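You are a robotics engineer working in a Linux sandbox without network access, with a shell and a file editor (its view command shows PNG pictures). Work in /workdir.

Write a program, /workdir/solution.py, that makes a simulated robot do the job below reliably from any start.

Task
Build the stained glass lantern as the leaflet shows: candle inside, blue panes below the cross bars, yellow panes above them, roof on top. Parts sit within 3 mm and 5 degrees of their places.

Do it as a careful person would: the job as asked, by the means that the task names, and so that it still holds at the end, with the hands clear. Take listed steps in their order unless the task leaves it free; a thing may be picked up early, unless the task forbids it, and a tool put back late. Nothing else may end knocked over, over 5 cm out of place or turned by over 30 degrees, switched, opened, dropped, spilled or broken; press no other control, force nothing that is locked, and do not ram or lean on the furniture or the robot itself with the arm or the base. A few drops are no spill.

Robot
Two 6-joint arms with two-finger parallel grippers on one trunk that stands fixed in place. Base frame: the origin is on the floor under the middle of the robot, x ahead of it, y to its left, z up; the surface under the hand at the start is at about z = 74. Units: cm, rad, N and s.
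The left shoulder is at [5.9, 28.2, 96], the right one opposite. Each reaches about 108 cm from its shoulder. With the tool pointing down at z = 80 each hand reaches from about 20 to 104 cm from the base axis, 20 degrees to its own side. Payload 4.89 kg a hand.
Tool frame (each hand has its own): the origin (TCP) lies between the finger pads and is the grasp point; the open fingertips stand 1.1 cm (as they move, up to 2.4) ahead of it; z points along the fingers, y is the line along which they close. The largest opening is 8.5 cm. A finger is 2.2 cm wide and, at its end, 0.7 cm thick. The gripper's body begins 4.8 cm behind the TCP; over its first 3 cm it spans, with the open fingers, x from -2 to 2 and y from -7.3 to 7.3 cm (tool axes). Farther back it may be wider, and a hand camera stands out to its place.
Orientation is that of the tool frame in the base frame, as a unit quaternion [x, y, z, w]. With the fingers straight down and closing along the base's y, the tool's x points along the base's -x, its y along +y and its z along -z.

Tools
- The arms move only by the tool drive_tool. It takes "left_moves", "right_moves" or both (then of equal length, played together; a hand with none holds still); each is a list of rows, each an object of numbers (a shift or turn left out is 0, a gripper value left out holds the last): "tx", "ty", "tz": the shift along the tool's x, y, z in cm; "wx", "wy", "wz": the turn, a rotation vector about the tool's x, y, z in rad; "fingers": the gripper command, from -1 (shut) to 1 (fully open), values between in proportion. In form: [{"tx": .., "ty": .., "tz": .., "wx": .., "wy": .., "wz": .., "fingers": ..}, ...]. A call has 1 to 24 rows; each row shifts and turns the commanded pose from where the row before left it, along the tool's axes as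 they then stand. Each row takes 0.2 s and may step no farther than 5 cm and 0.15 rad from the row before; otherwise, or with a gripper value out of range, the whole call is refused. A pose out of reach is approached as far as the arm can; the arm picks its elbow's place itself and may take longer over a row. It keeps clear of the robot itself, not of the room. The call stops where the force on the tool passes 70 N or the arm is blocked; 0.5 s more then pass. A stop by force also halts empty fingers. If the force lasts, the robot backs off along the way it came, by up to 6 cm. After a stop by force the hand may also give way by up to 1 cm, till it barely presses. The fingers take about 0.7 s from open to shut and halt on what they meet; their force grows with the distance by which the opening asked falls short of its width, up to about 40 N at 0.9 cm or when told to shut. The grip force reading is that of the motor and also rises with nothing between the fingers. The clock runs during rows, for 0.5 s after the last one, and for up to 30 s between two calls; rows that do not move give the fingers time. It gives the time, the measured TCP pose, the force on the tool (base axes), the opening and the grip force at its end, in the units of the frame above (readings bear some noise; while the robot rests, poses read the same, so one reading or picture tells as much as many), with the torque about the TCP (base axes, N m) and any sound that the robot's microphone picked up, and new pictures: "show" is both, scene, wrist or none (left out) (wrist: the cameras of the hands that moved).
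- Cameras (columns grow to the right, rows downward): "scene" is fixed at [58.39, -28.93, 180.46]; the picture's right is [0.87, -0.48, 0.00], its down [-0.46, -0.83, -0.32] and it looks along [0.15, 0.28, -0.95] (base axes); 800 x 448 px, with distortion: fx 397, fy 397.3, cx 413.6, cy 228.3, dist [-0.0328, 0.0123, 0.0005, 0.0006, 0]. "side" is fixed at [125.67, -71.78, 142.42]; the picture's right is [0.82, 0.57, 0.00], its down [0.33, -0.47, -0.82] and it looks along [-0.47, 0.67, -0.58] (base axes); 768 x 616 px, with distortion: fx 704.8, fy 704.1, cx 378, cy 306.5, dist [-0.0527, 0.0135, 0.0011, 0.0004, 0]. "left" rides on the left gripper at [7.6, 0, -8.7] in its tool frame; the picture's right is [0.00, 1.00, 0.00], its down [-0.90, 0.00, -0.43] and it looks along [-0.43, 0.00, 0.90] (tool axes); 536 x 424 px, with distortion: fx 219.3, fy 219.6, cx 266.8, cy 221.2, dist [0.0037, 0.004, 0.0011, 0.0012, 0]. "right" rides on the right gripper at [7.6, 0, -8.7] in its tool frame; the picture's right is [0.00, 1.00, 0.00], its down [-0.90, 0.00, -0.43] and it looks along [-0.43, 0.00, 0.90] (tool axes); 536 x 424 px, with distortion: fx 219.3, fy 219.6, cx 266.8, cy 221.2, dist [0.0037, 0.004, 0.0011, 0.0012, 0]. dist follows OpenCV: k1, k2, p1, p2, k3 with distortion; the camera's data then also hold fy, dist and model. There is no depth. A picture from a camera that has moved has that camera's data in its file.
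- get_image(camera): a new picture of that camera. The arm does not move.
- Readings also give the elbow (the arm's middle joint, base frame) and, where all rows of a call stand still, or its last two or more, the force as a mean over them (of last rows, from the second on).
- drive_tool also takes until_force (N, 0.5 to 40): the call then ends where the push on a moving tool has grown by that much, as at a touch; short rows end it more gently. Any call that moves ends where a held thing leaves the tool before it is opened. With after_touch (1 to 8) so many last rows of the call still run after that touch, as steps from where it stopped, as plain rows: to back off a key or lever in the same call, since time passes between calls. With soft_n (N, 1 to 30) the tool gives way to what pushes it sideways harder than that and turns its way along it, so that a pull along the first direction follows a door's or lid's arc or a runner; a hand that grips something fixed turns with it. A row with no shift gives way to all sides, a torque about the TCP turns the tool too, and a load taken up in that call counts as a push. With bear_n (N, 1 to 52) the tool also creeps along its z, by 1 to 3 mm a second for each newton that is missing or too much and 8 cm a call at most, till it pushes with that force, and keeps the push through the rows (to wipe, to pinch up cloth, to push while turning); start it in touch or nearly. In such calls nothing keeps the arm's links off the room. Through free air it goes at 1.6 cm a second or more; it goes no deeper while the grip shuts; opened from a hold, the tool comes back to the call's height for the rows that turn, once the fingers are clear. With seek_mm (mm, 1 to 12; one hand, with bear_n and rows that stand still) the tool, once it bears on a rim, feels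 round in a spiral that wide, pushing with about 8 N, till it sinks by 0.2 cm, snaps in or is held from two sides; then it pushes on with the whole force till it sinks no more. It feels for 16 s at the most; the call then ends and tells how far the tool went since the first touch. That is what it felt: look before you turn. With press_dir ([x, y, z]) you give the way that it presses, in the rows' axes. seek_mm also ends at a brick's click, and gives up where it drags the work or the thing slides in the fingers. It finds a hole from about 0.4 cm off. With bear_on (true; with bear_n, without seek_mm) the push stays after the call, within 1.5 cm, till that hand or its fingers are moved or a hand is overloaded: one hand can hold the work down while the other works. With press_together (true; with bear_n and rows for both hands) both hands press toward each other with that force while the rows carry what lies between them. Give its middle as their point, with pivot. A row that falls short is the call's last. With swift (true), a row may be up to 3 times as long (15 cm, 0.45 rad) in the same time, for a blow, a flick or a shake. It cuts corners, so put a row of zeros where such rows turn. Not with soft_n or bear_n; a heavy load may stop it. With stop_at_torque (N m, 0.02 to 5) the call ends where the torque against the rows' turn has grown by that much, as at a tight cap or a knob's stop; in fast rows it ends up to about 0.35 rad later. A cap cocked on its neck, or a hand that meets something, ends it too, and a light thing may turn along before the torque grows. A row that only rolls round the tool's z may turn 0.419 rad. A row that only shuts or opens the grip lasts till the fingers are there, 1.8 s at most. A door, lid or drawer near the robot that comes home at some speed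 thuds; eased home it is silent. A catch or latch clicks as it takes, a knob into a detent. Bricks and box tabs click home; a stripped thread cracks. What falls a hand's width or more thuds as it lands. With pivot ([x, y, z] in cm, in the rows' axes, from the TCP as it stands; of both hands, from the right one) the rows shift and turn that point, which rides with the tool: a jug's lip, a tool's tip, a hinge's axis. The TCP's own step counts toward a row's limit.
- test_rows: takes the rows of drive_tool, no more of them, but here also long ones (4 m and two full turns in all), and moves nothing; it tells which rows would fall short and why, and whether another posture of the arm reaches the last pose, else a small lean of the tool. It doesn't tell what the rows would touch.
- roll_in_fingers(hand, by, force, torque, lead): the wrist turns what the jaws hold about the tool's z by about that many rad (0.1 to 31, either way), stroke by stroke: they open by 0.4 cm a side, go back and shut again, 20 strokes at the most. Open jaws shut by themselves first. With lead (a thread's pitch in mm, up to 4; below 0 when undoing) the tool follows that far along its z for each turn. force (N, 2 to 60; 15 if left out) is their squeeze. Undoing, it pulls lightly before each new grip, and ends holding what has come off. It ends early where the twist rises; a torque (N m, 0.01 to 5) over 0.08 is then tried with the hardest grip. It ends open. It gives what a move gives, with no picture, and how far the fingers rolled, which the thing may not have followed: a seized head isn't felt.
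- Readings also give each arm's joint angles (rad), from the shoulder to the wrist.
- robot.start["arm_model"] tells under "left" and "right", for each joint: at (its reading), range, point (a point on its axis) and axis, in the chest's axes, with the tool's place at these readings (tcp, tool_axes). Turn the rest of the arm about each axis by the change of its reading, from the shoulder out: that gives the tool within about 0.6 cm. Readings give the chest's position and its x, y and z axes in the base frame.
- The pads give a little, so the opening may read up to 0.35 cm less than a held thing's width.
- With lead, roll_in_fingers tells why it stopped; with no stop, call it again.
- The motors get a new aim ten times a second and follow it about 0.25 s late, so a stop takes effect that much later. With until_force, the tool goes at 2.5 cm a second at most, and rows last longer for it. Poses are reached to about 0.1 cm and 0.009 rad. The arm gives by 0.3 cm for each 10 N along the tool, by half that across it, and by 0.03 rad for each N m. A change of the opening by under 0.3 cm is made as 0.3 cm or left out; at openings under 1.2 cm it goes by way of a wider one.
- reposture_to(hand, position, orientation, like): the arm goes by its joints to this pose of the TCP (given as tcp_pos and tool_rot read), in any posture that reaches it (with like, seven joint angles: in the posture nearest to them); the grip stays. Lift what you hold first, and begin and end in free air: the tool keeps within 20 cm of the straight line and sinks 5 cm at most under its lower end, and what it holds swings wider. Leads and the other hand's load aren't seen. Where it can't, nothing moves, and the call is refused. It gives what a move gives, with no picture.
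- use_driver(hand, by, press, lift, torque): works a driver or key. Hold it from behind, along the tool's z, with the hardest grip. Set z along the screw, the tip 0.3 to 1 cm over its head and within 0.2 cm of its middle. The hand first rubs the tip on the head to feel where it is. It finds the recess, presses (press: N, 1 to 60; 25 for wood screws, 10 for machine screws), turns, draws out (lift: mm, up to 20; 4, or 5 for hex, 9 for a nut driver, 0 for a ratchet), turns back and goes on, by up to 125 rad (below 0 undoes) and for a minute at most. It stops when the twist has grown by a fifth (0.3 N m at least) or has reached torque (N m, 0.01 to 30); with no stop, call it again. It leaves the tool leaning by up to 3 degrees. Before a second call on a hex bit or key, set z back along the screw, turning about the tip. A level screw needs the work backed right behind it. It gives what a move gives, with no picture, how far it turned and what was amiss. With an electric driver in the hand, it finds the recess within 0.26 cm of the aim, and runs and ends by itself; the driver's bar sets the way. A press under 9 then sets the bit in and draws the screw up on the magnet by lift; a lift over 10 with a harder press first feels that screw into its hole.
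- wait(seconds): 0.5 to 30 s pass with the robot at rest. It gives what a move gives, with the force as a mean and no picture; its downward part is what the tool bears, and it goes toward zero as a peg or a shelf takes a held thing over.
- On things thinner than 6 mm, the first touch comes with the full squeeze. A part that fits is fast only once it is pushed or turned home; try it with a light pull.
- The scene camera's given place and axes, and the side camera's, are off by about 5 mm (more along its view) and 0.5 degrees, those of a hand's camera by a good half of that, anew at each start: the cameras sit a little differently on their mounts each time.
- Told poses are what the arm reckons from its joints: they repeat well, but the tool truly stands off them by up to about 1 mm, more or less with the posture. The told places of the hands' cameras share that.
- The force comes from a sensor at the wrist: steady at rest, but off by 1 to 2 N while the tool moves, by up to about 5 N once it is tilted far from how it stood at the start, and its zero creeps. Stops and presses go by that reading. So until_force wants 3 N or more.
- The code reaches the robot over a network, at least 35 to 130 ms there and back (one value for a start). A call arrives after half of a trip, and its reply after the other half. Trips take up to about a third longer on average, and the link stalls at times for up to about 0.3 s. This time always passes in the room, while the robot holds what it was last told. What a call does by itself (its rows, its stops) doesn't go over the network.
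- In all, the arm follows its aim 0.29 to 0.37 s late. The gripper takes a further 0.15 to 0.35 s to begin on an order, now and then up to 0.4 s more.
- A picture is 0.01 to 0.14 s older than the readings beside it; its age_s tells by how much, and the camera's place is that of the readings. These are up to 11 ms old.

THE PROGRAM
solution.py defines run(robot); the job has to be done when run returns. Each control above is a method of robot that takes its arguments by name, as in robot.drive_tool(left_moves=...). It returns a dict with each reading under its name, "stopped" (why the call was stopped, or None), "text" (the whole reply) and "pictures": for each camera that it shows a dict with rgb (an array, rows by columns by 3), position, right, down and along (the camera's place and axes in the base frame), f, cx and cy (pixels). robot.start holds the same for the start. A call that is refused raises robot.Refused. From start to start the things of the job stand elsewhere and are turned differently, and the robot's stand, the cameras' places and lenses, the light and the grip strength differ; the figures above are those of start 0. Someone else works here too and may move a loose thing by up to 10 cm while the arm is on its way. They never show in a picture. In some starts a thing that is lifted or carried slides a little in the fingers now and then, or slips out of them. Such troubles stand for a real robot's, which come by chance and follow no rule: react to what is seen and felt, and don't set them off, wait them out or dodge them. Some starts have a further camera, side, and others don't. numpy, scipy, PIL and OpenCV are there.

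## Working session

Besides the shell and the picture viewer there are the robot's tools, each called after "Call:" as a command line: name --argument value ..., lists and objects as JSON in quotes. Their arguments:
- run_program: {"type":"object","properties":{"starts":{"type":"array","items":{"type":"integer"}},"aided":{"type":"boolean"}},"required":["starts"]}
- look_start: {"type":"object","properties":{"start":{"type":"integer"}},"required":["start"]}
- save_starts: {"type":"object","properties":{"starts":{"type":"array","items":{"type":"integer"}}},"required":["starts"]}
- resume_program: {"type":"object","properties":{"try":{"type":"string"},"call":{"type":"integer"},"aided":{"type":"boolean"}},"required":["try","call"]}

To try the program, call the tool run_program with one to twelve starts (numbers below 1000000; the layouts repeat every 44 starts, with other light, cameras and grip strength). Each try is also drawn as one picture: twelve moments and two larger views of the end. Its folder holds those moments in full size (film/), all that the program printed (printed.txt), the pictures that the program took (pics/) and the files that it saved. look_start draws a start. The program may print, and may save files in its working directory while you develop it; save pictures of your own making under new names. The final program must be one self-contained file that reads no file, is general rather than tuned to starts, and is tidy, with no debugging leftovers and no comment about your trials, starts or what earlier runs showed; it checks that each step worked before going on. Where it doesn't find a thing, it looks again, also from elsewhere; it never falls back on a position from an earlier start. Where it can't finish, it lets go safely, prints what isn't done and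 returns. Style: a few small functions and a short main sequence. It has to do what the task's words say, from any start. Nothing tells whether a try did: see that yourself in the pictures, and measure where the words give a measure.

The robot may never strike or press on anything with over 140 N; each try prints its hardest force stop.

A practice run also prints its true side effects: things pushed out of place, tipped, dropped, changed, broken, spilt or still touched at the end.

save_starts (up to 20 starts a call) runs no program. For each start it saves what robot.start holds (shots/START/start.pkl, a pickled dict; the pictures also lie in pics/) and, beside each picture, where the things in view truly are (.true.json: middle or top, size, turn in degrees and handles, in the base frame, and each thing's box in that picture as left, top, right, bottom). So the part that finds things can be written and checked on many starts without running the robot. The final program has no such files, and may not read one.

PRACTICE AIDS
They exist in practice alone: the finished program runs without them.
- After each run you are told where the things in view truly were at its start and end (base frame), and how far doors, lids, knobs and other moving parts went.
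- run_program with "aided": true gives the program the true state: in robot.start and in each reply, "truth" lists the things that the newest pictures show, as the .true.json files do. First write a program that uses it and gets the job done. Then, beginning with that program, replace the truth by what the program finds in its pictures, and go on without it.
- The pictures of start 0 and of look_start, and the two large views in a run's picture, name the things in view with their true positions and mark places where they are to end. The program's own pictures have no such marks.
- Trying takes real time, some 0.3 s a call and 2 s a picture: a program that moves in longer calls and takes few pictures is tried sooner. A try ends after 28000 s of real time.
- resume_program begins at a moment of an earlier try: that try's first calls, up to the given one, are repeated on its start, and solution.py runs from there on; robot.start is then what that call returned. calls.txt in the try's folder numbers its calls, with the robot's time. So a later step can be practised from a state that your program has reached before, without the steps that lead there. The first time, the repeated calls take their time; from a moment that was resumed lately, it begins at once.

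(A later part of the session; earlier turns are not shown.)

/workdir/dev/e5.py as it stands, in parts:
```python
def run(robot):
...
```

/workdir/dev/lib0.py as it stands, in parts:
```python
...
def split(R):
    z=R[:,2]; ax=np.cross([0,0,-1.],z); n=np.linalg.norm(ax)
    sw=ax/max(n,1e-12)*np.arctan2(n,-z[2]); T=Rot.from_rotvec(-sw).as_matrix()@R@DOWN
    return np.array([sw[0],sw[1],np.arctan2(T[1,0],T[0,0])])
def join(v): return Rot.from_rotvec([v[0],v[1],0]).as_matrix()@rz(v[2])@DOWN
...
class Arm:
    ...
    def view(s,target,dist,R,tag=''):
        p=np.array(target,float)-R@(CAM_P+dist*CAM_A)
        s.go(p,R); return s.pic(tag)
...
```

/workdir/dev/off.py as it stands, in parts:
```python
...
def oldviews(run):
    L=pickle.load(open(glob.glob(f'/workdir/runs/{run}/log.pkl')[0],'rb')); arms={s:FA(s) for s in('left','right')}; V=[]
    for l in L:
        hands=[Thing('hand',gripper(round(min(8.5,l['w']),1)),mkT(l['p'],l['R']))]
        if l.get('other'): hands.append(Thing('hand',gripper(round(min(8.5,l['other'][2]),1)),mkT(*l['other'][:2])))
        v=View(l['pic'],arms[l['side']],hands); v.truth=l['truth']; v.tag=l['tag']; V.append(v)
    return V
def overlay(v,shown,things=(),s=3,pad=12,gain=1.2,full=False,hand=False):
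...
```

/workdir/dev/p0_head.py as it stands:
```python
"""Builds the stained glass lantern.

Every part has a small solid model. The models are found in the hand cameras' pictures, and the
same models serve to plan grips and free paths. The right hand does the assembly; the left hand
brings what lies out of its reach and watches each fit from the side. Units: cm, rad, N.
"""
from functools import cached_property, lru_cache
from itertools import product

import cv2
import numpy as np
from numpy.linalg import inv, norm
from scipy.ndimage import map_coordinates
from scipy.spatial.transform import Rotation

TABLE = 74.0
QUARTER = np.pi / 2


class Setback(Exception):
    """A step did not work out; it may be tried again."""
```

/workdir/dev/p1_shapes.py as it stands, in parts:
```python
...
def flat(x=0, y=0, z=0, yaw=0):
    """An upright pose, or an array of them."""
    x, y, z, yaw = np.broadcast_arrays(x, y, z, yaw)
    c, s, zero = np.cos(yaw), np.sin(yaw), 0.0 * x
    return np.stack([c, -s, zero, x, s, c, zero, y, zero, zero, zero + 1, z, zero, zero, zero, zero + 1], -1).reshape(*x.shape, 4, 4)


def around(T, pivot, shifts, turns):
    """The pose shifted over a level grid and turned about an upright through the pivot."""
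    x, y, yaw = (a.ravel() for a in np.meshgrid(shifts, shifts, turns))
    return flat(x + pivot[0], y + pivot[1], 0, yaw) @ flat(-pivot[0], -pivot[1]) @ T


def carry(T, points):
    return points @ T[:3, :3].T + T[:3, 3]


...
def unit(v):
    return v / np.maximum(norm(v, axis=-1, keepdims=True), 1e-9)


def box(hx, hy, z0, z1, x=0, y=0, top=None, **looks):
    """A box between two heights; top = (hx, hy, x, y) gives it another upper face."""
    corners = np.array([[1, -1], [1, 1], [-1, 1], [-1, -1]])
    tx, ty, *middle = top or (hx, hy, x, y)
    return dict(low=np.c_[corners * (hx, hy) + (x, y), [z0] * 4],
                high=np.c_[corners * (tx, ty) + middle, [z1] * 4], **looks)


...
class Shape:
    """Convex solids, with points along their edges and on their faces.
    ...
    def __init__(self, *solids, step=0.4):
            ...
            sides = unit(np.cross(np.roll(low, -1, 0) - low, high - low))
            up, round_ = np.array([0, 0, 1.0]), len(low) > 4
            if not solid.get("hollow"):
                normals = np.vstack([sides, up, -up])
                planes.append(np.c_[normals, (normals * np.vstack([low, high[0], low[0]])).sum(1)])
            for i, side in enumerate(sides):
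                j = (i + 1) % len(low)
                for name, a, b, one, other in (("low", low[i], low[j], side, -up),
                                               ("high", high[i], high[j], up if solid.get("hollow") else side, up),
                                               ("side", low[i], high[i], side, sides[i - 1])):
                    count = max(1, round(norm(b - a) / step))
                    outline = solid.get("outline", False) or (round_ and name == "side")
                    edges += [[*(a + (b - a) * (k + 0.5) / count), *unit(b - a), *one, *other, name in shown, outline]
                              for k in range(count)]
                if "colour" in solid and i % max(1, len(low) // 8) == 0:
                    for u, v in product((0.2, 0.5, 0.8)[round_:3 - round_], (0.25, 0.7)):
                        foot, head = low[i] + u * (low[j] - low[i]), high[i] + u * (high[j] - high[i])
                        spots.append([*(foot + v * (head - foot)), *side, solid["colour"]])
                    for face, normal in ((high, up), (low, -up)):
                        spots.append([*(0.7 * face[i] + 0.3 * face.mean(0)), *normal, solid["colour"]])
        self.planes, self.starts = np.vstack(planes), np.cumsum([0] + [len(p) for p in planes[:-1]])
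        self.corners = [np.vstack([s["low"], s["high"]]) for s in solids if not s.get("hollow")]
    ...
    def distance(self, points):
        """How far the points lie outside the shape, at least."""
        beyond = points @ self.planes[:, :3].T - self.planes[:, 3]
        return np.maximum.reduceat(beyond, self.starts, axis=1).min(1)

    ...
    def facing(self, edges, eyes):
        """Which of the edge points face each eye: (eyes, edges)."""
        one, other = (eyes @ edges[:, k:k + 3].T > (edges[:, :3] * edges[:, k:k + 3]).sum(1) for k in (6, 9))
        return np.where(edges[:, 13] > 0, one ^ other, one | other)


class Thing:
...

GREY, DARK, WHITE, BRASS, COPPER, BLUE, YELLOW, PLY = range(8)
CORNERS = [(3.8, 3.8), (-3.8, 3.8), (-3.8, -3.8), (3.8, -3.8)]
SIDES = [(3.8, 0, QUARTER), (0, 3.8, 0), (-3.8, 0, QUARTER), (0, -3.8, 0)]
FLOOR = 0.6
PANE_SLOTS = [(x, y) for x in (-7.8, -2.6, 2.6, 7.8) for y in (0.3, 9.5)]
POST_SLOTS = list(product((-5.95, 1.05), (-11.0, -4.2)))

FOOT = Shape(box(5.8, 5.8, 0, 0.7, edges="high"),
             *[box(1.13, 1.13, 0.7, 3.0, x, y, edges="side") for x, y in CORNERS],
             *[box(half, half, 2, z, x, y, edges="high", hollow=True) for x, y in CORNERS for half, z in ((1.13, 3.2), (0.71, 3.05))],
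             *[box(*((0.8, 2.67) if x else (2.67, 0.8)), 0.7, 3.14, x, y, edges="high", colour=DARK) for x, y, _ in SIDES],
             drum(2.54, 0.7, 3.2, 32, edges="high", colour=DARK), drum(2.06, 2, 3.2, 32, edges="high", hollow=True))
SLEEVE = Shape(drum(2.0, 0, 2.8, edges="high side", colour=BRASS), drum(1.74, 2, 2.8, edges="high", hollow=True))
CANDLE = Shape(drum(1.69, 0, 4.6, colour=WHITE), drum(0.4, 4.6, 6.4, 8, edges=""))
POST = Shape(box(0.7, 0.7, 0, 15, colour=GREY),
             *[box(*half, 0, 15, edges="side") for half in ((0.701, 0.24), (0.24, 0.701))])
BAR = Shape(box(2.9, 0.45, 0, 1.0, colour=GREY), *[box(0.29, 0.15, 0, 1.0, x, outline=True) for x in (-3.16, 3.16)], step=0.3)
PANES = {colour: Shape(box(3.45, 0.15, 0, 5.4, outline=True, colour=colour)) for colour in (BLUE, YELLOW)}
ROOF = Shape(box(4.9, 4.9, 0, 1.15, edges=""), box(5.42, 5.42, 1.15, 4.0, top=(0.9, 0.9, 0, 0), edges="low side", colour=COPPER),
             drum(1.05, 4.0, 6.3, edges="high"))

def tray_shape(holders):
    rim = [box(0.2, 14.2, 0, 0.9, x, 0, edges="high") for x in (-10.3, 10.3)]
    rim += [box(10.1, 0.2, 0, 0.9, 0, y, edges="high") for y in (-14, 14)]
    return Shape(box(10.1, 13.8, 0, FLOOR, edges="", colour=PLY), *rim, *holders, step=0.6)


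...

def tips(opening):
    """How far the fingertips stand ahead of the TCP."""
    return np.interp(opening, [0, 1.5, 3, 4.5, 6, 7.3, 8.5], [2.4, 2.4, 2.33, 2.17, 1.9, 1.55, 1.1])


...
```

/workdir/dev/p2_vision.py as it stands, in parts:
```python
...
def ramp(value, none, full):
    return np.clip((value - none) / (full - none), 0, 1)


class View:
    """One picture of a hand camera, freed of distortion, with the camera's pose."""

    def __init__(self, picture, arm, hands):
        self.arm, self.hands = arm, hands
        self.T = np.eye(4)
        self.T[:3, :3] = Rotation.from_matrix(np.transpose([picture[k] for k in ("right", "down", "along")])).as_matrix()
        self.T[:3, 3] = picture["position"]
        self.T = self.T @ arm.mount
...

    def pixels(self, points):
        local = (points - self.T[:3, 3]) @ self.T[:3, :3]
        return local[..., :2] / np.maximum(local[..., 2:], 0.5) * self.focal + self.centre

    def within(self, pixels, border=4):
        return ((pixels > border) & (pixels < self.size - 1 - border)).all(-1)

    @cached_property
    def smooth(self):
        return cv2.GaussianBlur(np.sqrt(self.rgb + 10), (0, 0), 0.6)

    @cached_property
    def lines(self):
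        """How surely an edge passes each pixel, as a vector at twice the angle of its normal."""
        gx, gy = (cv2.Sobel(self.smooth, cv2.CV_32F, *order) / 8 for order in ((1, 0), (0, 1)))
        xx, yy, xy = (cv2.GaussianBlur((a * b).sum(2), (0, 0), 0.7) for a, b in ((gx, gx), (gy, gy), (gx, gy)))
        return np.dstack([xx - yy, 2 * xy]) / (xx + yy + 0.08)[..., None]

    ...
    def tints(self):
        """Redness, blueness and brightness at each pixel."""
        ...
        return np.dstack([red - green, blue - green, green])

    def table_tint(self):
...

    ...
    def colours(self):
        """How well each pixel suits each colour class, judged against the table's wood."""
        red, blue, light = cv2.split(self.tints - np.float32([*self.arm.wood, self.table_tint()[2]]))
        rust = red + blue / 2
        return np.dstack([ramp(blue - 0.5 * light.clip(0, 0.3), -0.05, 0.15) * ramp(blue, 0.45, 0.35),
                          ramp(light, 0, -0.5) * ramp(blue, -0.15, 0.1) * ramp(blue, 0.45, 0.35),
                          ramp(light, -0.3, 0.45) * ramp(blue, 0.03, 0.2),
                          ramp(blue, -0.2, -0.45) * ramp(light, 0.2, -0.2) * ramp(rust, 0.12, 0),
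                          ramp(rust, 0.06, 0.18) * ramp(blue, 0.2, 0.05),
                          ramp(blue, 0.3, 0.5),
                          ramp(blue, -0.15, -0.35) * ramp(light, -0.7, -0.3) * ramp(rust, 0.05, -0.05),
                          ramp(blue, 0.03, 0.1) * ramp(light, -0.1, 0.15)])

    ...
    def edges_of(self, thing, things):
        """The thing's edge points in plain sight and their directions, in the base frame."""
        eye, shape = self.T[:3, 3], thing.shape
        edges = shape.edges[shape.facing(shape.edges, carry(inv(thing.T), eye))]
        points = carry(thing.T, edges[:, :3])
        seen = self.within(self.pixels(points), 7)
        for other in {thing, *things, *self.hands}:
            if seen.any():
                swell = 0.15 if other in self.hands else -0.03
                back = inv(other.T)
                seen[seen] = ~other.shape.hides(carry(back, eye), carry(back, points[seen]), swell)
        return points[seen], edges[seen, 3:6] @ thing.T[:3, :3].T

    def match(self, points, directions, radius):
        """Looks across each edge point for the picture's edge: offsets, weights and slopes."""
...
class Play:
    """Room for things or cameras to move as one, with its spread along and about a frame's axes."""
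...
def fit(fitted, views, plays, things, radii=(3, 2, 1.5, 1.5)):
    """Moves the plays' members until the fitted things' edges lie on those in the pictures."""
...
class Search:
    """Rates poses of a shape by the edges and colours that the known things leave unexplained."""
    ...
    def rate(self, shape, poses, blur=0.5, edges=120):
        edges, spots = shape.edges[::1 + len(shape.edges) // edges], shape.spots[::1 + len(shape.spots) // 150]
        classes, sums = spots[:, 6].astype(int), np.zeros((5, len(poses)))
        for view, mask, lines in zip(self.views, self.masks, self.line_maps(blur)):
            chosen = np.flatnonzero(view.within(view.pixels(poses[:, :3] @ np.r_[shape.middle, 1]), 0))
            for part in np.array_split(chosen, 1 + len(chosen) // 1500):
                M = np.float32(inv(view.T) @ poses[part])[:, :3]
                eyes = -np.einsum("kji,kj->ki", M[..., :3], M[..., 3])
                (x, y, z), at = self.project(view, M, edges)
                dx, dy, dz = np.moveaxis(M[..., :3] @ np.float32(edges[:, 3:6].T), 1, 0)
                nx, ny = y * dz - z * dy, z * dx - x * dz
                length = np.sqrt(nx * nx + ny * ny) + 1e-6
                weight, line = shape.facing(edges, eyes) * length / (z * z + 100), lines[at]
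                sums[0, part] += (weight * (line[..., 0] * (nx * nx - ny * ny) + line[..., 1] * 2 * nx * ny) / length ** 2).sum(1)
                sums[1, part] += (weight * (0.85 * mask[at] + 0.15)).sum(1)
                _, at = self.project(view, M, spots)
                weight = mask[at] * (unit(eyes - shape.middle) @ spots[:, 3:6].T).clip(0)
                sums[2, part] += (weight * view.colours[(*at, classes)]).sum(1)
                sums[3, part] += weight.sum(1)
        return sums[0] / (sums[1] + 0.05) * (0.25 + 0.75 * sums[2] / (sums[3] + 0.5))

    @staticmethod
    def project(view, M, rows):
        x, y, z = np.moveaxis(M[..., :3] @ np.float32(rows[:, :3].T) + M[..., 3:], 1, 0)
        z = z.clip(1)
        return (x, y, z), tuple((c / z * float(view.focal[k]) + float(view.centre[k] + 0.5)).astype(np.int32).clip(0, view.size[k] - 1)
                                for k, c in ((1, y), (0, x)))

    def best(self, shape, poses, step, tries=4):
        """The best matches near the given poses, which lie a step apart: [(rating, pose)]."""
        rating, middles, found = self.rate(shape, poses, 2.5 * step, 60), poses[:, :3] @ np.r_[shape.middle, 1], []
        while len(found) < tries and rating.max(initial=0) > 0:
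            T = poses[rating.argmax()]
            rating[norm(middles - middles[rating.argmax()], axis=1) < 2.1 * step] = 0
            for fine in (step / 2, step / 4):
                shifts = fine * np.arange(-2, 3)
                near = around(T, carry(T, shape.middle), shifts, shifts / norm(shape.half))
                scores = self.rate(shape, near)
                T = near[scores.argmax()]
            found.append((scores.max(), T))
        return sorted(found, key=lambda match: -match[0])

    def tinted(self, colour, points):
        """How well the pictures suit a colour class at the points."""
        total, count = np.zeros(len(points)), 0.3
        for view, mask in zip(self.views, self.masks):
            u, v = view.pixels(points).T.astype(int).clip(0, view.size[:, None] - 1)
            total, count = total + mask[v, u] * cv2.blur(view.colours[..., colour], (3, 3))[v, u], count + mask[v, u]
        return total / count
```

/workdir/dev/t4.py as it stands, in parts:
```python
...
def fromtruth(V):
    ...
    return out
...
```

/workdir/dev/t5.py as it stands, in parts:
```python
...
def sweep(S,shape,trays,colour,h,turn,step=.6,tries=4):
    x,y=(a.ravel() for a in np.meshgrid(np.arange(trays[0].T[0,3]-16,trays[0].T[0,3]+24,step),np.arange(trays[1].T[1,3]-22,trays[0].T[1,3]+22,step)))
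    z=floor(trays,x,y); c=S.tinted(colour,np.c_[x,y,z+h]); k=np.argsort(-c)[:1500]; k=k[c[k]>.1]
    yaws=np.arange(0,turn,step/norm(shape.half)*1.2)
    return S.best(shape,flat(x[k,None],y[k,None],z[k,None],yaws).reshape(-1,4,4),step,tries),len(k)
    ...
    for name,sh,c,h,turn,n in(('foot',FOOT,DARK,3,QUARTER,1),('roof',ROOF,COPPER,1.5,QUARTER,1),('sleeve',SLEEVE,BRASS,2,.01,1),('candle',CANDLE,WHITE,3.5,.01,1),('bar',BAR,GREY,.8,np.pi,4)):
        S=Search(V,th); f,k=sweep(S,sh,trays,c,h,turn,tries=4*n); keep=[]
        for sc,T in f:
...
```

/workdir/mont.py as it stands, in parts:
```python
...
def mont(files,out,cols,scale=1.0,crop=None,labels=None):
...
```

View /tmp/a.png

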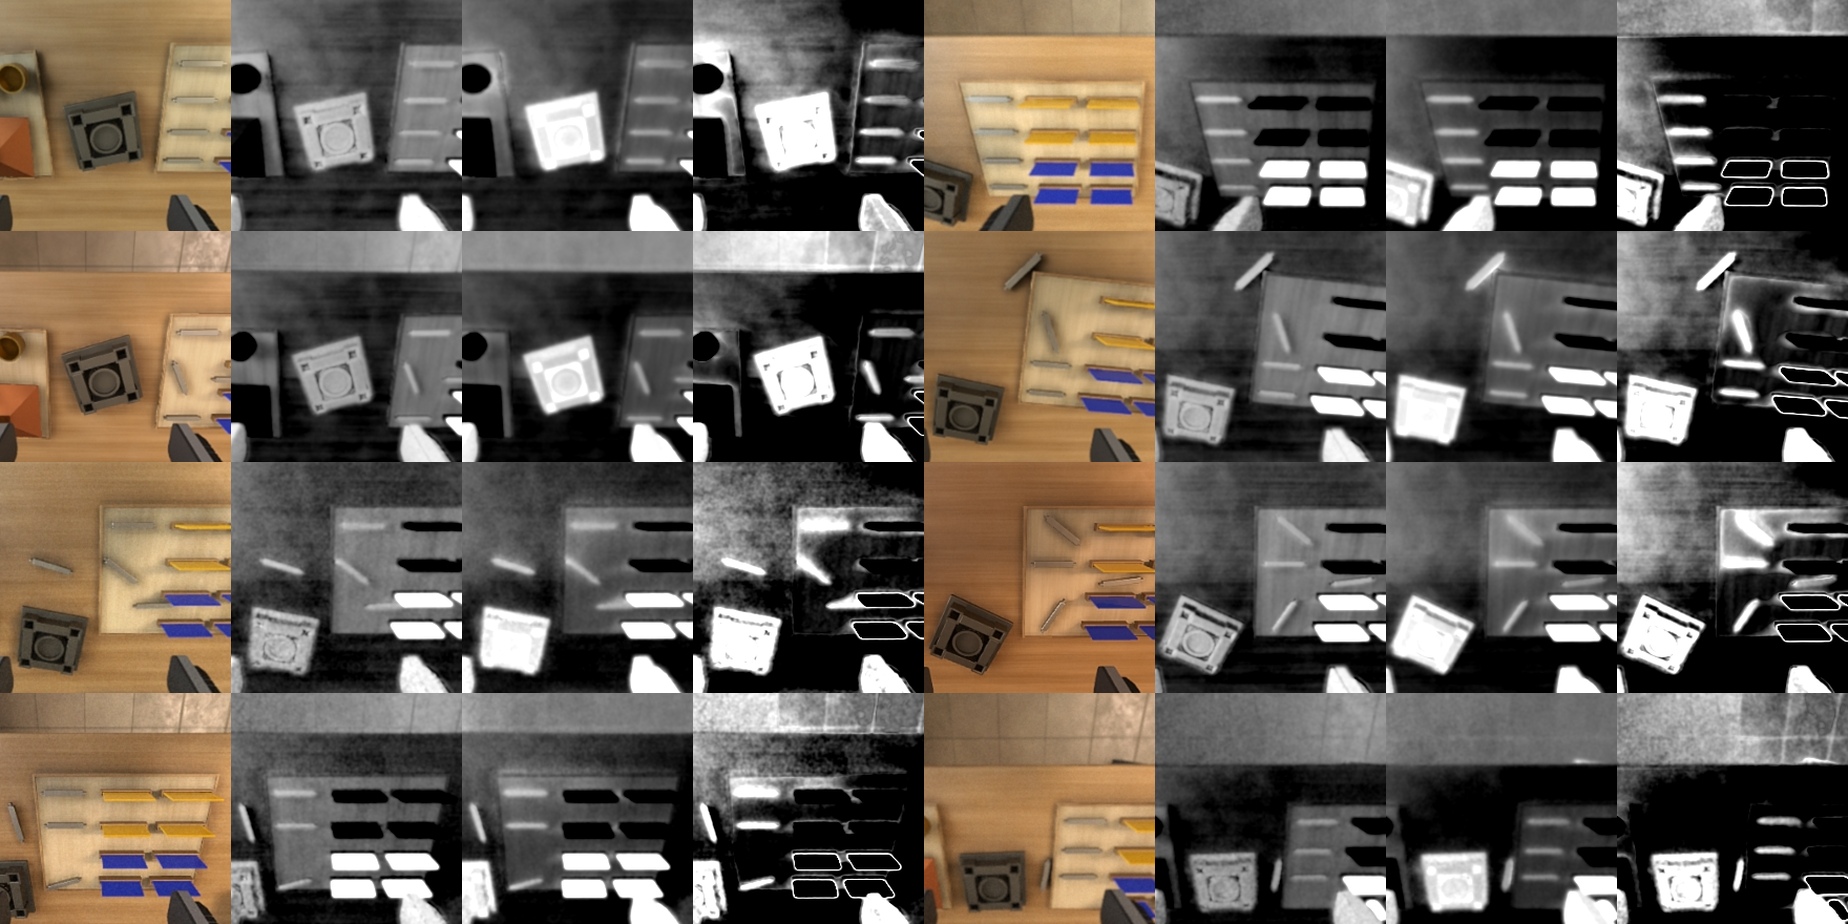

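```bash
cd /workdir/dev; python - <<'E'
s=open('p1_shapes.py').read()
s=s.replace('''                    edges += [[*(a + (b - a) * (k + 0.5) / count), *unit(b - a), *one, *other, name in shown, outline]
                              for k in range(count)]''','''                    along = unit(b - a) * (-1 if np.cross(one, other) @ (b - a) < 0 else 1)
                    edges += [[*(a + (b - a) * (k + 0.5) / count), *along, *one, *other, name in shown, outline,
                               BLUER.get(solid.get("colour"), 0)] for k in range(count)]''')
s=s.replace('''        """Which of the edge points face each eye: (eyes, edges)."""''','''        """Which edge points each eye can see, and which way round those on the outline run."""''')
s=s.replace('''        return np.where(edges[:, 13] > 0, one ^ other, one | other)''','''        return np.where(edges[:, 13] > 0, one ^ other, one | other), one.astype(np.float32) - other''')
s=s.replace('''GREY, DARK, WHITE, BRASS, COPPER, BLUE, YELLOW, PLY = range(8)
''','')
s=s.replace('''FOOT = Shape(box(5.8, 5.8, 0, 0.7, edges="high"),''','''FOOT = Shape(box(5.8, 5.8, 0, 0.7, edges="high", colour=DARK),''').replace('3.14, x, y, edges="high", colour=DARK)','3.14, x, y, edges="high")').replace('32, edges="high", colour=DARK)','32, edges="high")')
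open('p1_shapes.py','w').write(s)
s=open('p0_head.py').read()
s=s.replace('''QUARTER = np.pi / 2
''','''QUARTER = np.pi / 2
GREY, DARK, WHITE, BRASS, COPPER, BLUE, YELLOW, PLY = range(8)
BLUER = {GREY: 1, DARK: 1, WHITE: 1, BRASS: -1, COPPER: -1, BLUE: 1, YELLOW: -1, PLY: 1}  # than the wood around
''')
open('p0_head.py','w').write(s)
s=open('p2_vision.py').read()
s=s.replace("shape.facing(shape.edges, carry(inv(thing.T), eye))]","shape.facing(shape.edges, carry(inv(thing.T), eye))[0]]")
a=s.index('''        """How surely an edge passes'''); b=s.index("    @cached_property\n    def tints")
s=s[:a]+'''        """At each pixel: how surely an edge passes (a vector at twice its angle), and where it gets bluer."""
        gx, gy = slopes_of(self.smooth)
        xx, yy, xy = (cv2.GaussianBlur((a * b).sum(2), (0, 0), 0.7) for a, b in ((gx, gx), (gy, gy), (gx, gy)))
        bluer = np.dstack(slopes_of(cv2.GaussianBlur(self.tints[..., 1], (0, 0), 0.8)))
        return np.dstack([np.dstack([xx - yy, 2 * xy]) / (xx + yy + 0.08)[..., None],
                          bluer / np.sqrt((bluer ** 2).sum(2, keepdims=True) + 0.0002)])

'''+s[b:]
s=s.replace('''class View:''','''def slopes_of(image):
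    return [cv2.Sobel(image, cv2.CV_32F, *order) / 8 for order in ((1, 0), (0, 1))]


class View:''')
s=s.replace("ramp(blue - 0.5 * light.clip(0, 0.3), -0.05, 0.15)","ramp(blue - 0.3 * light.clip(0, 0.3), -0.05, 0.15)")
a=s.index("                nx, ny = y * dz"); b=s.index("    @staticmethod")
s=s[:a]+'''                nx, ny = y * dz - z * dy, z * dx - x * dz
                length = np.sqrt(nx * nx + ny * ny) + 1e-6
                nx, ny, line = nx / length, ny / length, lines[at]
                seen, side = shape.facing(edges, eyes)
                weight, side, counted = seen * length / (z * z + 100), side * edges[:, 14], 0.85 * mask[at] + 0.15
                _, at = self.project(view, M, spots)
                shown = mask[at] * (unit(eyes - shape.middle) @ spots[:, 3:6].T).clip(0)
                sums[:, part] += [term.sum(1) for term in (
                    weight * (line[..., 0] * (nx * nx - ny * ny) + line[..., 1] * 2 * nx * ny), weight * counted,
                    weight * -side * (line[..., 2] * nx + line[..., 3] * ny), weight * abs(side) * counted,
                    shown * view.colours[(*at, classes)], shown)]
        edge, outline, colour = sums[0::2] / (sums[1::2] + [[0.05], [0.05], [0.5]])
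        return np.sqrt(edge.clip(0) * outline.clip(0)) * (0.3 + 0.7 * colour)

'''+s[b:]
s=s.replace("np.zeros((5, len(poses)))","np.zeros((6, len(poses)))")
open('p2_vision.py','w').write(s)
s=open('t5.py').read()
s=s.replace("        S=Search(V,th); f,k","""        if name=='sleeve':
            big=th[:]; pl=[Play([v for v in V if v.arm.side==sd],M) for sd in('left','right')]
            pl+=[Play(th[:1]+th[2:10],(.5,.5,0,0,0,.03),th[0].T),Play(th[1:2]+th[10:14],(.5,.5,0,0,0,.03),th[1].T)]+[Play([t],(.5,.5,0,0,0,.03)) for t in th[14:]]
            fit(big,V,pl,th,(3,2.5,2,1.5)); out.append(f'cal t={time.time()-t0:.1f}')
        S=Search(V,th); f,k""").replace("trays[0].T[0,3]-16","trays[0].T[0,3]-14").replace("[:1500]","[:2500]")
open('t5.py','w').write(s)
E
python t5.py 5 7 12 32 0 8 13 15 17 37
```

```text
5 t=5.2 tray 0.55/0.26 [77.1 17.4] tray 0.25/0.15 [ 78.9 -29.8] t=1.0 foot(2330) 0.49 roof(395) 0.60 cal t=4.0 sleeve(54) 0.74 candle(2500) 0.61 0.19 bar(2500) 0.57 0.56 0.55 0.52 0.52 
    err post:0.6 post:0.6 post:0.6 post:0.6
7 t=5.2 tray 0.53/0.29 [82.2  6.6] tray 0.24/0.12 [ 82.2 -39.1] t=1.0 foot(1807) 0.42 roof(373) 0.63 cal t=3.9 sleeve(49) 0.76 0.13 candle(2488) 0.33 0.11 0.10 bar(2500) 0.61 0.56 0.56 0.52 0.45 
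    err bar:5.2
12 t=5.5 tray 0.55/0.29 [82.2 18. ] tray 0.16/0.14 [ 84.6 -29.8] t=1.0 foot(2148) 0.48 roof(367) 0.53 cal t=4.2 sleeve(60) 0.83 candle(2469) 0.45 0.10 0.10 bar(2500) 0.63 0.56 0.49 0.48 0.48 
    err foot:0.4 slee:0.4 cand:0.4 post:0.5 pane:0.4 pane:0.4 bar:7.8 post:0.5 pane:0.4 pane:0.4 post:0.5 pane:0.4 pane:0.4 bar:0.4 post:0.5
32 t=5.1 tray 0.62/0.26 [77.4  7.2] tray 0.32/0.17 [ 77.4 -39.4] t=0.9 foot(2500) 0.44 roof(357) 0.72 0.27 cal t=3.9 sleeve(44) 0.79 candle(2500) 0.52 0.19 0.15 bar(2500) 0.60 0.58 0.58 0.42 0.42 
    err 
0 t=4.8 tray 0.63/0.27 [77.1 12. ] tray 0.26/0.15 [ 78.3 -34.3] t=0.9 foot(2500) 0.41 roof(362) 0.69 cal t=3.8 sleeve(49) 0.80 candle(2500) 0.53 0.15 bar(2500) 0.60 0.56 0.55 0.49 
    err bar:0.4 bar:0.4
8 t=4.7 tray 0.52/0.22 [82.2 -3. ] tray 0.25/0.13 [ 84.6 -49.9] t=0.9 foot(2276) 0.36 roof(343) 0.64 cal t=3.6 sleeve(58) 0.82 candle(2500) 0.39 0.16 0.15 bar(2500) 0.57 0.55 0.52 0.43 
    err bar:0.5
13 t=4.7 tray 0.65/0.28 [78.   7.5] tray 0.30/0.17 [ 76.8 -39.4] t=0.8 foot(2500) 0.51 roof(378) 0.70 0.23 cal t=3.5 sleeve(42) 0.78 candle(2500) 0.49 0.14 0.11 bar(2500) 0.62 0.59 0.55 0.52 0.52 0.31 
    err 
15 t=4.9 tray 0.42/0.42 [87.  12.9] tray 0.25/0.14 [ 87. -34.] t=0.9 foot(1337) 0.43 roof(378) 0.56 cal t=3.5 sleeve(72) 0.77 candle(1955) 0.29 0.29 0.16 bar(2433) 0.47 0.45 0.44 0.42 
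    err slee:0.4 bar:0.5
17 t=4.8 tray 0.54/0.22 [77.1  6.9] tray 0.18/0.14 [ 77.1 -42.4] t=0.9 foot(2500) 0.49 roof(350) 0.64 0.21 cal t=3.8 sleeve(50) 0.79 candle(2500) 0.43 0.22 0.19 bar(2500) 0.67 0.67 0.57 0.52 0.48 0.34 
    err post:3.1 bar:0.6 post:3.1 post:3.1 post:3.1
37 t=4.7 tray 0.59/0.17 [87.3  6.9] tray 0.23/0.12 [ 89.7 -40.3] t=0.9 foot(1060) 0.43 roof(374) 0.61 cal t=3.2 sleeve(76) 0.80 candle(1240) 0.46 0.09 0.09 bar(2500) 0.54 0.54 0.48 0.38 0.38 0.28 
    err bar:9.2 bar:0.5 bar:0.4
```

View /tmp/a.png

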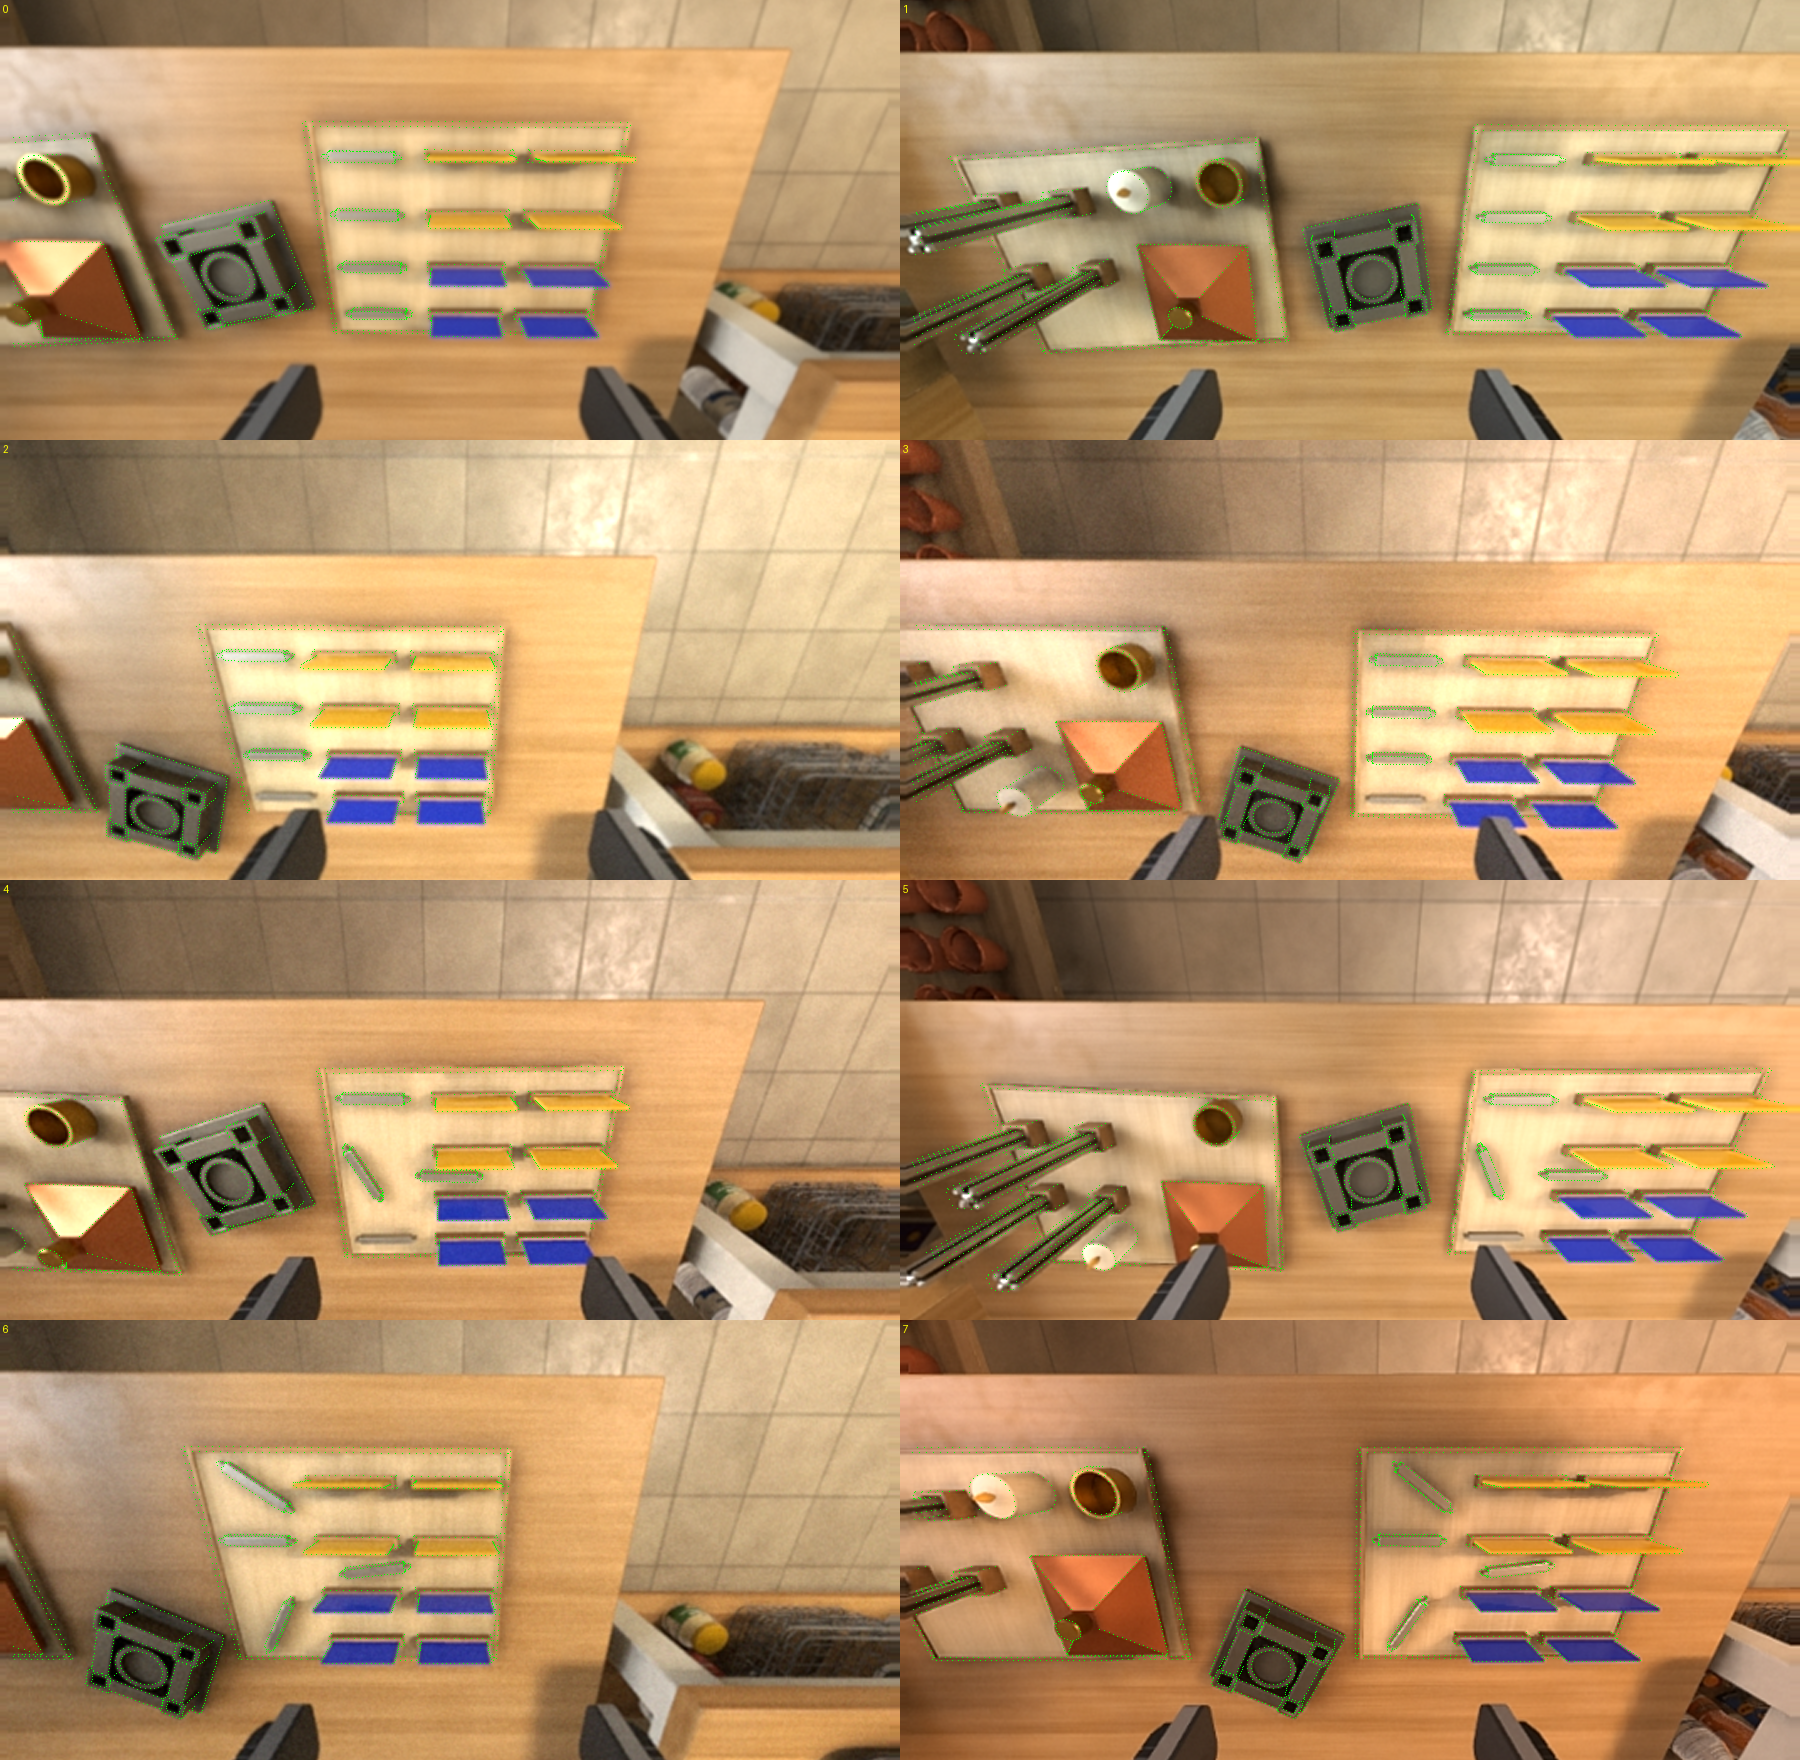

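```bash
cd /workdir/dev; python - <<'E'
s=open('p1_shapes.py').read()
a=s.index("PANE_SLOTS = "); b=s.index("\nFOOT = ")
s=s[:a]+s[b:]
a=s.index("\n\ndef tray_shape"); b=s.index("def tips")
s=s[:a]+'''TRAY = Shape(box(10.1, 13.8, 0, FLOOR, edges="high", colour=PLY),
             *[box(0.2, 14.2, 0, 0.9, x, 0, edges="") for x in (-10.3, 10.3)],
             *[box(10.1, 0.2, 0, 0.9, 0, y, edges="") for y in (-14, 14)], step=0.6)
PANE_HOLDER, POST_HOLDER = Shape(box(3.9, 0.5, 0, 1.3)), Shape(box(1.15, 1.15, 0, 2.5))


'''+s[b:]
s=s.replace('box(10.1, 13.8, 0, FLOOR, edges="high", colour=PLY),','box(10.1, 13.8, 0, FLOOR, edges="", colour=PLY), box(10.1, 13.8, 0, 0.75, edges="high", colour=PLY, hollow=True),')
s=s.replace("""                                               ("high", high[i], high[j], up if solid.get("hollow") else side, up),""","""                                               ("high", high[i], high[j], *((-up, up) if solid.get("hollow") else (side, up))),""") if 0 else s
open('p1_shapes.py','w').write(s)
E
sed -n 45,100p p1_shapes.py
```

```text
    return dict(low=np.c_[circle, [z0] * sides], high=np.c_[circle, [z1] * sides], **looks)


class Shape:
    """Convex solids, with points along their edges and on their faces.

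    A solid's "edges" names those that show well in pictures (low, high, side), "colour" its
    colour class; a "hollow" one is a recess, of which only the rim counts.
    """

    def __init__(self, *solids, step=0.4):
        planes, edges, spots = [], [], []
        for solid in solids:
            low, high, shown = solid["low"], solid["high"], solid.get("edges", "low high side")
            sides = unit(np.cross(np.roll(low, -1, 0) - low, high - low))
            up, round_ = np.array([0, 0, 1.0]), len(low) > 4
            if not solid.get("hollow"):
                normals = np.vstack([sides, up, -up])
                planes.append(np.c_[normals, (normals * np.vstack([low, high[0], low[0]])).sum(1)])
            for i, side in enumerate(sides):
                j = (i + 1) % len(low)
                for name, a, b, one, other in (("low", low[i], low[j], side, -up),
                                               ("high", high[i], high[j], up if solid.get("hollow") else side, up),
                                               ("side", low[i], high[i], side, sides[i - 1])):
                    count = max(1, round(norm(b - a) / step))
                    outline = solid.get("outline", False) or (round_ and name == "side")
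                    along = unit(b - a) * (-1 if np.cross(one, other) @ (b - a) < 0 else 1)
                    edges += [[*(a + (b - a) * (k + 0.5) / count), *along, *one, *other, name in shown, outline,
                               BLUER.get(solid.get("colour"), 0)] for k in range(count)]
                if "colour" in solid and i % max(1, len(low) // 8) == 0:
                    for u, v in product((0.2, 0.5, 0.8)[round_:3 - round_], (0.25, 0.7)):
                        foot, head = low[i] + u * (low[j] - low[i]), high[i] + u * (high[j] - high[i])
                        spots.append([*(foot + v * (head - foot)), *side, solid["colour"]])
                    for face, normal in ((high, up), (low, -up)):
                        spots.append([*(0.7 * face[i] + 0.3 * face.mean(0)), *normal, solid["colour"]])
        self.planes, self.starts = np.vstack(planes), np.cumsum([0] + [len(p) for p in planes[:-1]])
        self.corners = [np.vstack([s["low"], s["high"]]) for s in solids if not s.get("hollow")]
        edges = np.array(edges)
        self.points = np.vstack([edges[:, :3], *self.corners])
        self.edges = edges[(edges[:, 12] > 0) & (self.distance(edges[:, :3]) > -0.03)]
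        spots = np.array(spots).reshape(-1, 7)
        self.spots = spots[self.distance(spots[:, :3] + 0.05 * spots[:, 3:6]) > 0]
        self.middle = (self.points.min(0) + self.points.max(0)) / 2
        self.half = np.ptp(self.points, axis=0) / 2

    def distance(self, points):
        """How far the points lie outside the shape, at least."""
        beyond = points @ self.planes[:, :3].T - self.planes[:, 3]
        return np.maximum.reduceat(beyond, self.starts, axis=1).min(1)

    def hides(self, eye, points, swell):
        """Which lines of sight from the eye to the points pass through the swollen shape."""
        room = self.planes[:, 3] + swell - self.planes[:, :3] @ eye
        rate = (points - eye) @ self.planes[:, :3].T + 1e-12
        enter = np.maximum.reduceat(np.where(rate < 0, room / rate, 0), self.starts, axis=1)
        leave = np.minimum.reduceat(np.where(rate > 0, room / rate, 1), self.starts, axis=1)
```

```bash
cd /workdir/dev; python - <<'E'
s=open('p1_shapes.py').read()
s=s.replace('up if solid.get("hollow") else side, up)','0.01 * side - up if solid.get("hollow") else side, up)')
s=s.replace('box(10.1, 13.8, 0, FLOOR, edges="", colour=PLY), box(10.1, 13.8, 0, 0.75, edges="high", colour=PLY, hollow=True),','box(10.1, 13.8, 0, FLOOR, edges=""), box(10.1, 13.8, 0, 0.75, edges="high", colour=PLY, hollow=True),')
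open('p1_shapes.py','w').write(s)
s=open('p2_vision.py').read()
a=s.index("    def best(self"); b=s.index("    def tinted")
s=s[:a]+'''    def best(self, shape, poses, step, tries=3):
        """The best separate matches near the given poses, which lie a step apart: [(rating, pose)]."""
        rating, middles, found = self.rate(shape, poses, 2.5 * step, 60), poses[:, :3] @ np.r_[shape.middle, 1], []
        while len(found) < tries and rating.max(initial=0) > 0:
            T = poses[rating.argmax()]
            rating[rating.argmax()] = 0
            for fine in (step / 2, step / 4):
                shifts = fine * np.arange(-2, 3)
                near = around(T, carry(T, shape.middle), shifts, shifts / norm(shape.half))
                scores = self.rate(shape, near)
                T = near[scores.argmax()]
            rating[(abs(carry(inv(T), middles) - shape.middle) < shape.half + 1.5 * step).all(1)] = 0
            found.append((scores.max(), T))
        return sorted(found, key=lambda match: -match[0])

'''+s[b:]
open('p2_vision.py','w').write(s)
E
cat > t5.py <<'E'
exec(open('/workdir/dev/t4.py').read().split("if __name__")[0])
def floor(trays,x,y):
    P=np.c_[x,y,0*x+74.3]; on=np.zeros(len(x),bool)
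    for t in trays: on|=(abs(carry(inv(t.T),P)[:,:2])<(10.4,14.1)).all(1)
    return 74+.6*on
def sweep(S,shape,trays,turn,step=.6,tries=4):
    c=np.array([t.T[:2,3] for t in trays]); colour=int(shape.spots[0,6])
    x,y=(a.ravel() for a in np.meshgrid(np.arange(c[:,0].min()-14,c[:,0].max()+24,step),np.arange(c[:,1].min()-22,c[:,1].max()+22,step)))
    z=floor(trays,x,y); c=np.mean([S.tinted(colour,np.c_[x,y,z+h*2*shape.half[2]]) for h in(.3,.55,.8)],0); k=np.argsort(-c)[:2500]; k=k[c[k]>.1]
    yaws=np.arange(0,turn,step/norm(shape.half[:2])*1.2)
    return S.best(shape,flat(x[k,None],y[k,None],z[k,None],yaws).reshape(-1,4,4),step,tries),len(k)
def apart(a,b): 
    Q=carry(inv(b.T)@a.T,(a.shape.points+a.shape.middle)/2); return b.shape.distance(Q).min()>0
if __name__=='__main__':
  ims=[]
  for s in map(int,sys.argv[1:]):
    V=oldviews(f'007_start{s}'); V=V[:3]+V[5:11]; tr=fromtruth(V); t0=time.time()
    for side in('left','right'):
        Vs=[v for v in V if v.arm.side==side]; Vs[0].arm.wood=np.median([v.table_tint()[:2] for v in Vs],0)
    S=Search(V,[]); out=[]
    x,y,a=np.meshgrid(np.arange(66,96,1.2),np.arange(-60,30,1.2),np.arange(-.35,.36,.07))
    f=S.best(TRAY,flat(x,y,74,a).reshape(-1,4,4),1.2,4); trays=[Thing('tray',TRAY,T) for _,T in f[:2]]; out.append('trays '+' '.join(f'{sc:.2f}{T[:2,3].round(1)}' for sc,T in f[:3]))
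    th=trays[:]
    out.append(f't={time.time()-t0:.1f}')
    for name,sh,turn,n in(('roof',ROOF,QUARTER,1),('foot',FOOT,QUARTER,1),('blue',PANES[BLUE],np.pi,4),('yellow',PANES[YELLOW],np.pi,4),('sleeve',SLEEVE,.01,1),('post',POST,QUARTER,4),('candle',CANDLE,.01,1),('bar',BAR,np.pi,4)):
        if name=='post':
            pl=[Play([v for v in V if v.arm.side==sd],M) for sd in('left','right')]+[Play([t],(.5,.5,0,0,0,.05)) for t in th]
            fit(th,V,pl,th,(3,2.5,2,1.5)); out.append(f'cal t={time.time()-t0:.1f}')
        S=Search(V,th); f,k=sweep(S,sh,trays,turn,tries=2*n+2); keep=[]
        for sc,T in f:
            t=Thing(name,sh,T)
            if all(apart(t,o) for _,o in keep): keep.append((sc,t))
        th+=[t for _,t in keep[:n]]; out.append(f'{name} '+' '.join(f'{sc*100:.0f}' for sc,_ in keep[:n])+'|'+' '.join(f'{sc*100:.0f}' for sc,_ in keep[n:n+1]))
        if sh is POST: th+=[Thing('holder',POST_HOLDER,t.T) for _,t in keep[:n]]
        if name in('blue','yellow'): th+=[Thing('holder',PANE_HOLDER,t.T) for _,t in keep[:n]]
    err=[min(norm(t.middle-o.middle) for o in th if o.shape is t.shape) for t in tr]
    print(s,f't={time.time()-t0:.1f}',*out,'\n    err',' '.join(f'{t.name.split()[1][:4]}:{e:.1f}' for t,e in zip(tr,err) if e>.45))
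    ims+=[overlay(V[0],th,th,s=1.7,full=True)[60:500],overlay(V[6],th,th,s=1.7,full=True)[60:500]]
  mont(ims[:8],'/tmp/a.png',2)
E
python t5.py 17 37 12 15 5 7 32 0 8 13
```

```text
17 t=6.7 trays 0.34[77.1  7.8] 0.34[ 77.1 -39.3] 0.17[ 77.7 -57.3] t=0.9 roof 64|4 foot 48|7 blue 70 69 68 63| yellow 65 64 59 45| sleeve 79| cal t=5.1 post 45 33 26 26|24 candle 42|17 bar 68 57 53 50|26 
    err post:6.9 bar:0.9 pane:0.8
37 t=6.8 trays 0.26[87.3  7.2] 0.23[ 89.4 -40.2] 0.14[ 87.3 -10.8] t=0.9 roof 61| foot 44|7 blue 65 63 55 52|35 yellow 71 70 65 63| sleeve 77|8 cal t=5.1 post 30 26 19 18|15 candle 45|9 bar 54 49 37 29|16 
    err foot:0.5 slee:0.5 cand:0.6 post:1.4 bar:0.6 post:0.7 bar:0.6 post:7.7 bar:0.5 post:1.0Traceback (most recent call last):
  File "/workdir/dev/t5.py", line 36, in <module>
    err=[min(norm(t.middle-o.middle) for o in th if o.shape is t.shape) for t in tr]
         ~~~^^^^^^^^^^^^^^^^^^^^^^^^^^^^^^^^^^^^^^^^^^^^^^^^^^^^^^^^^^^
ValueError: min() iterable argument is empty
```

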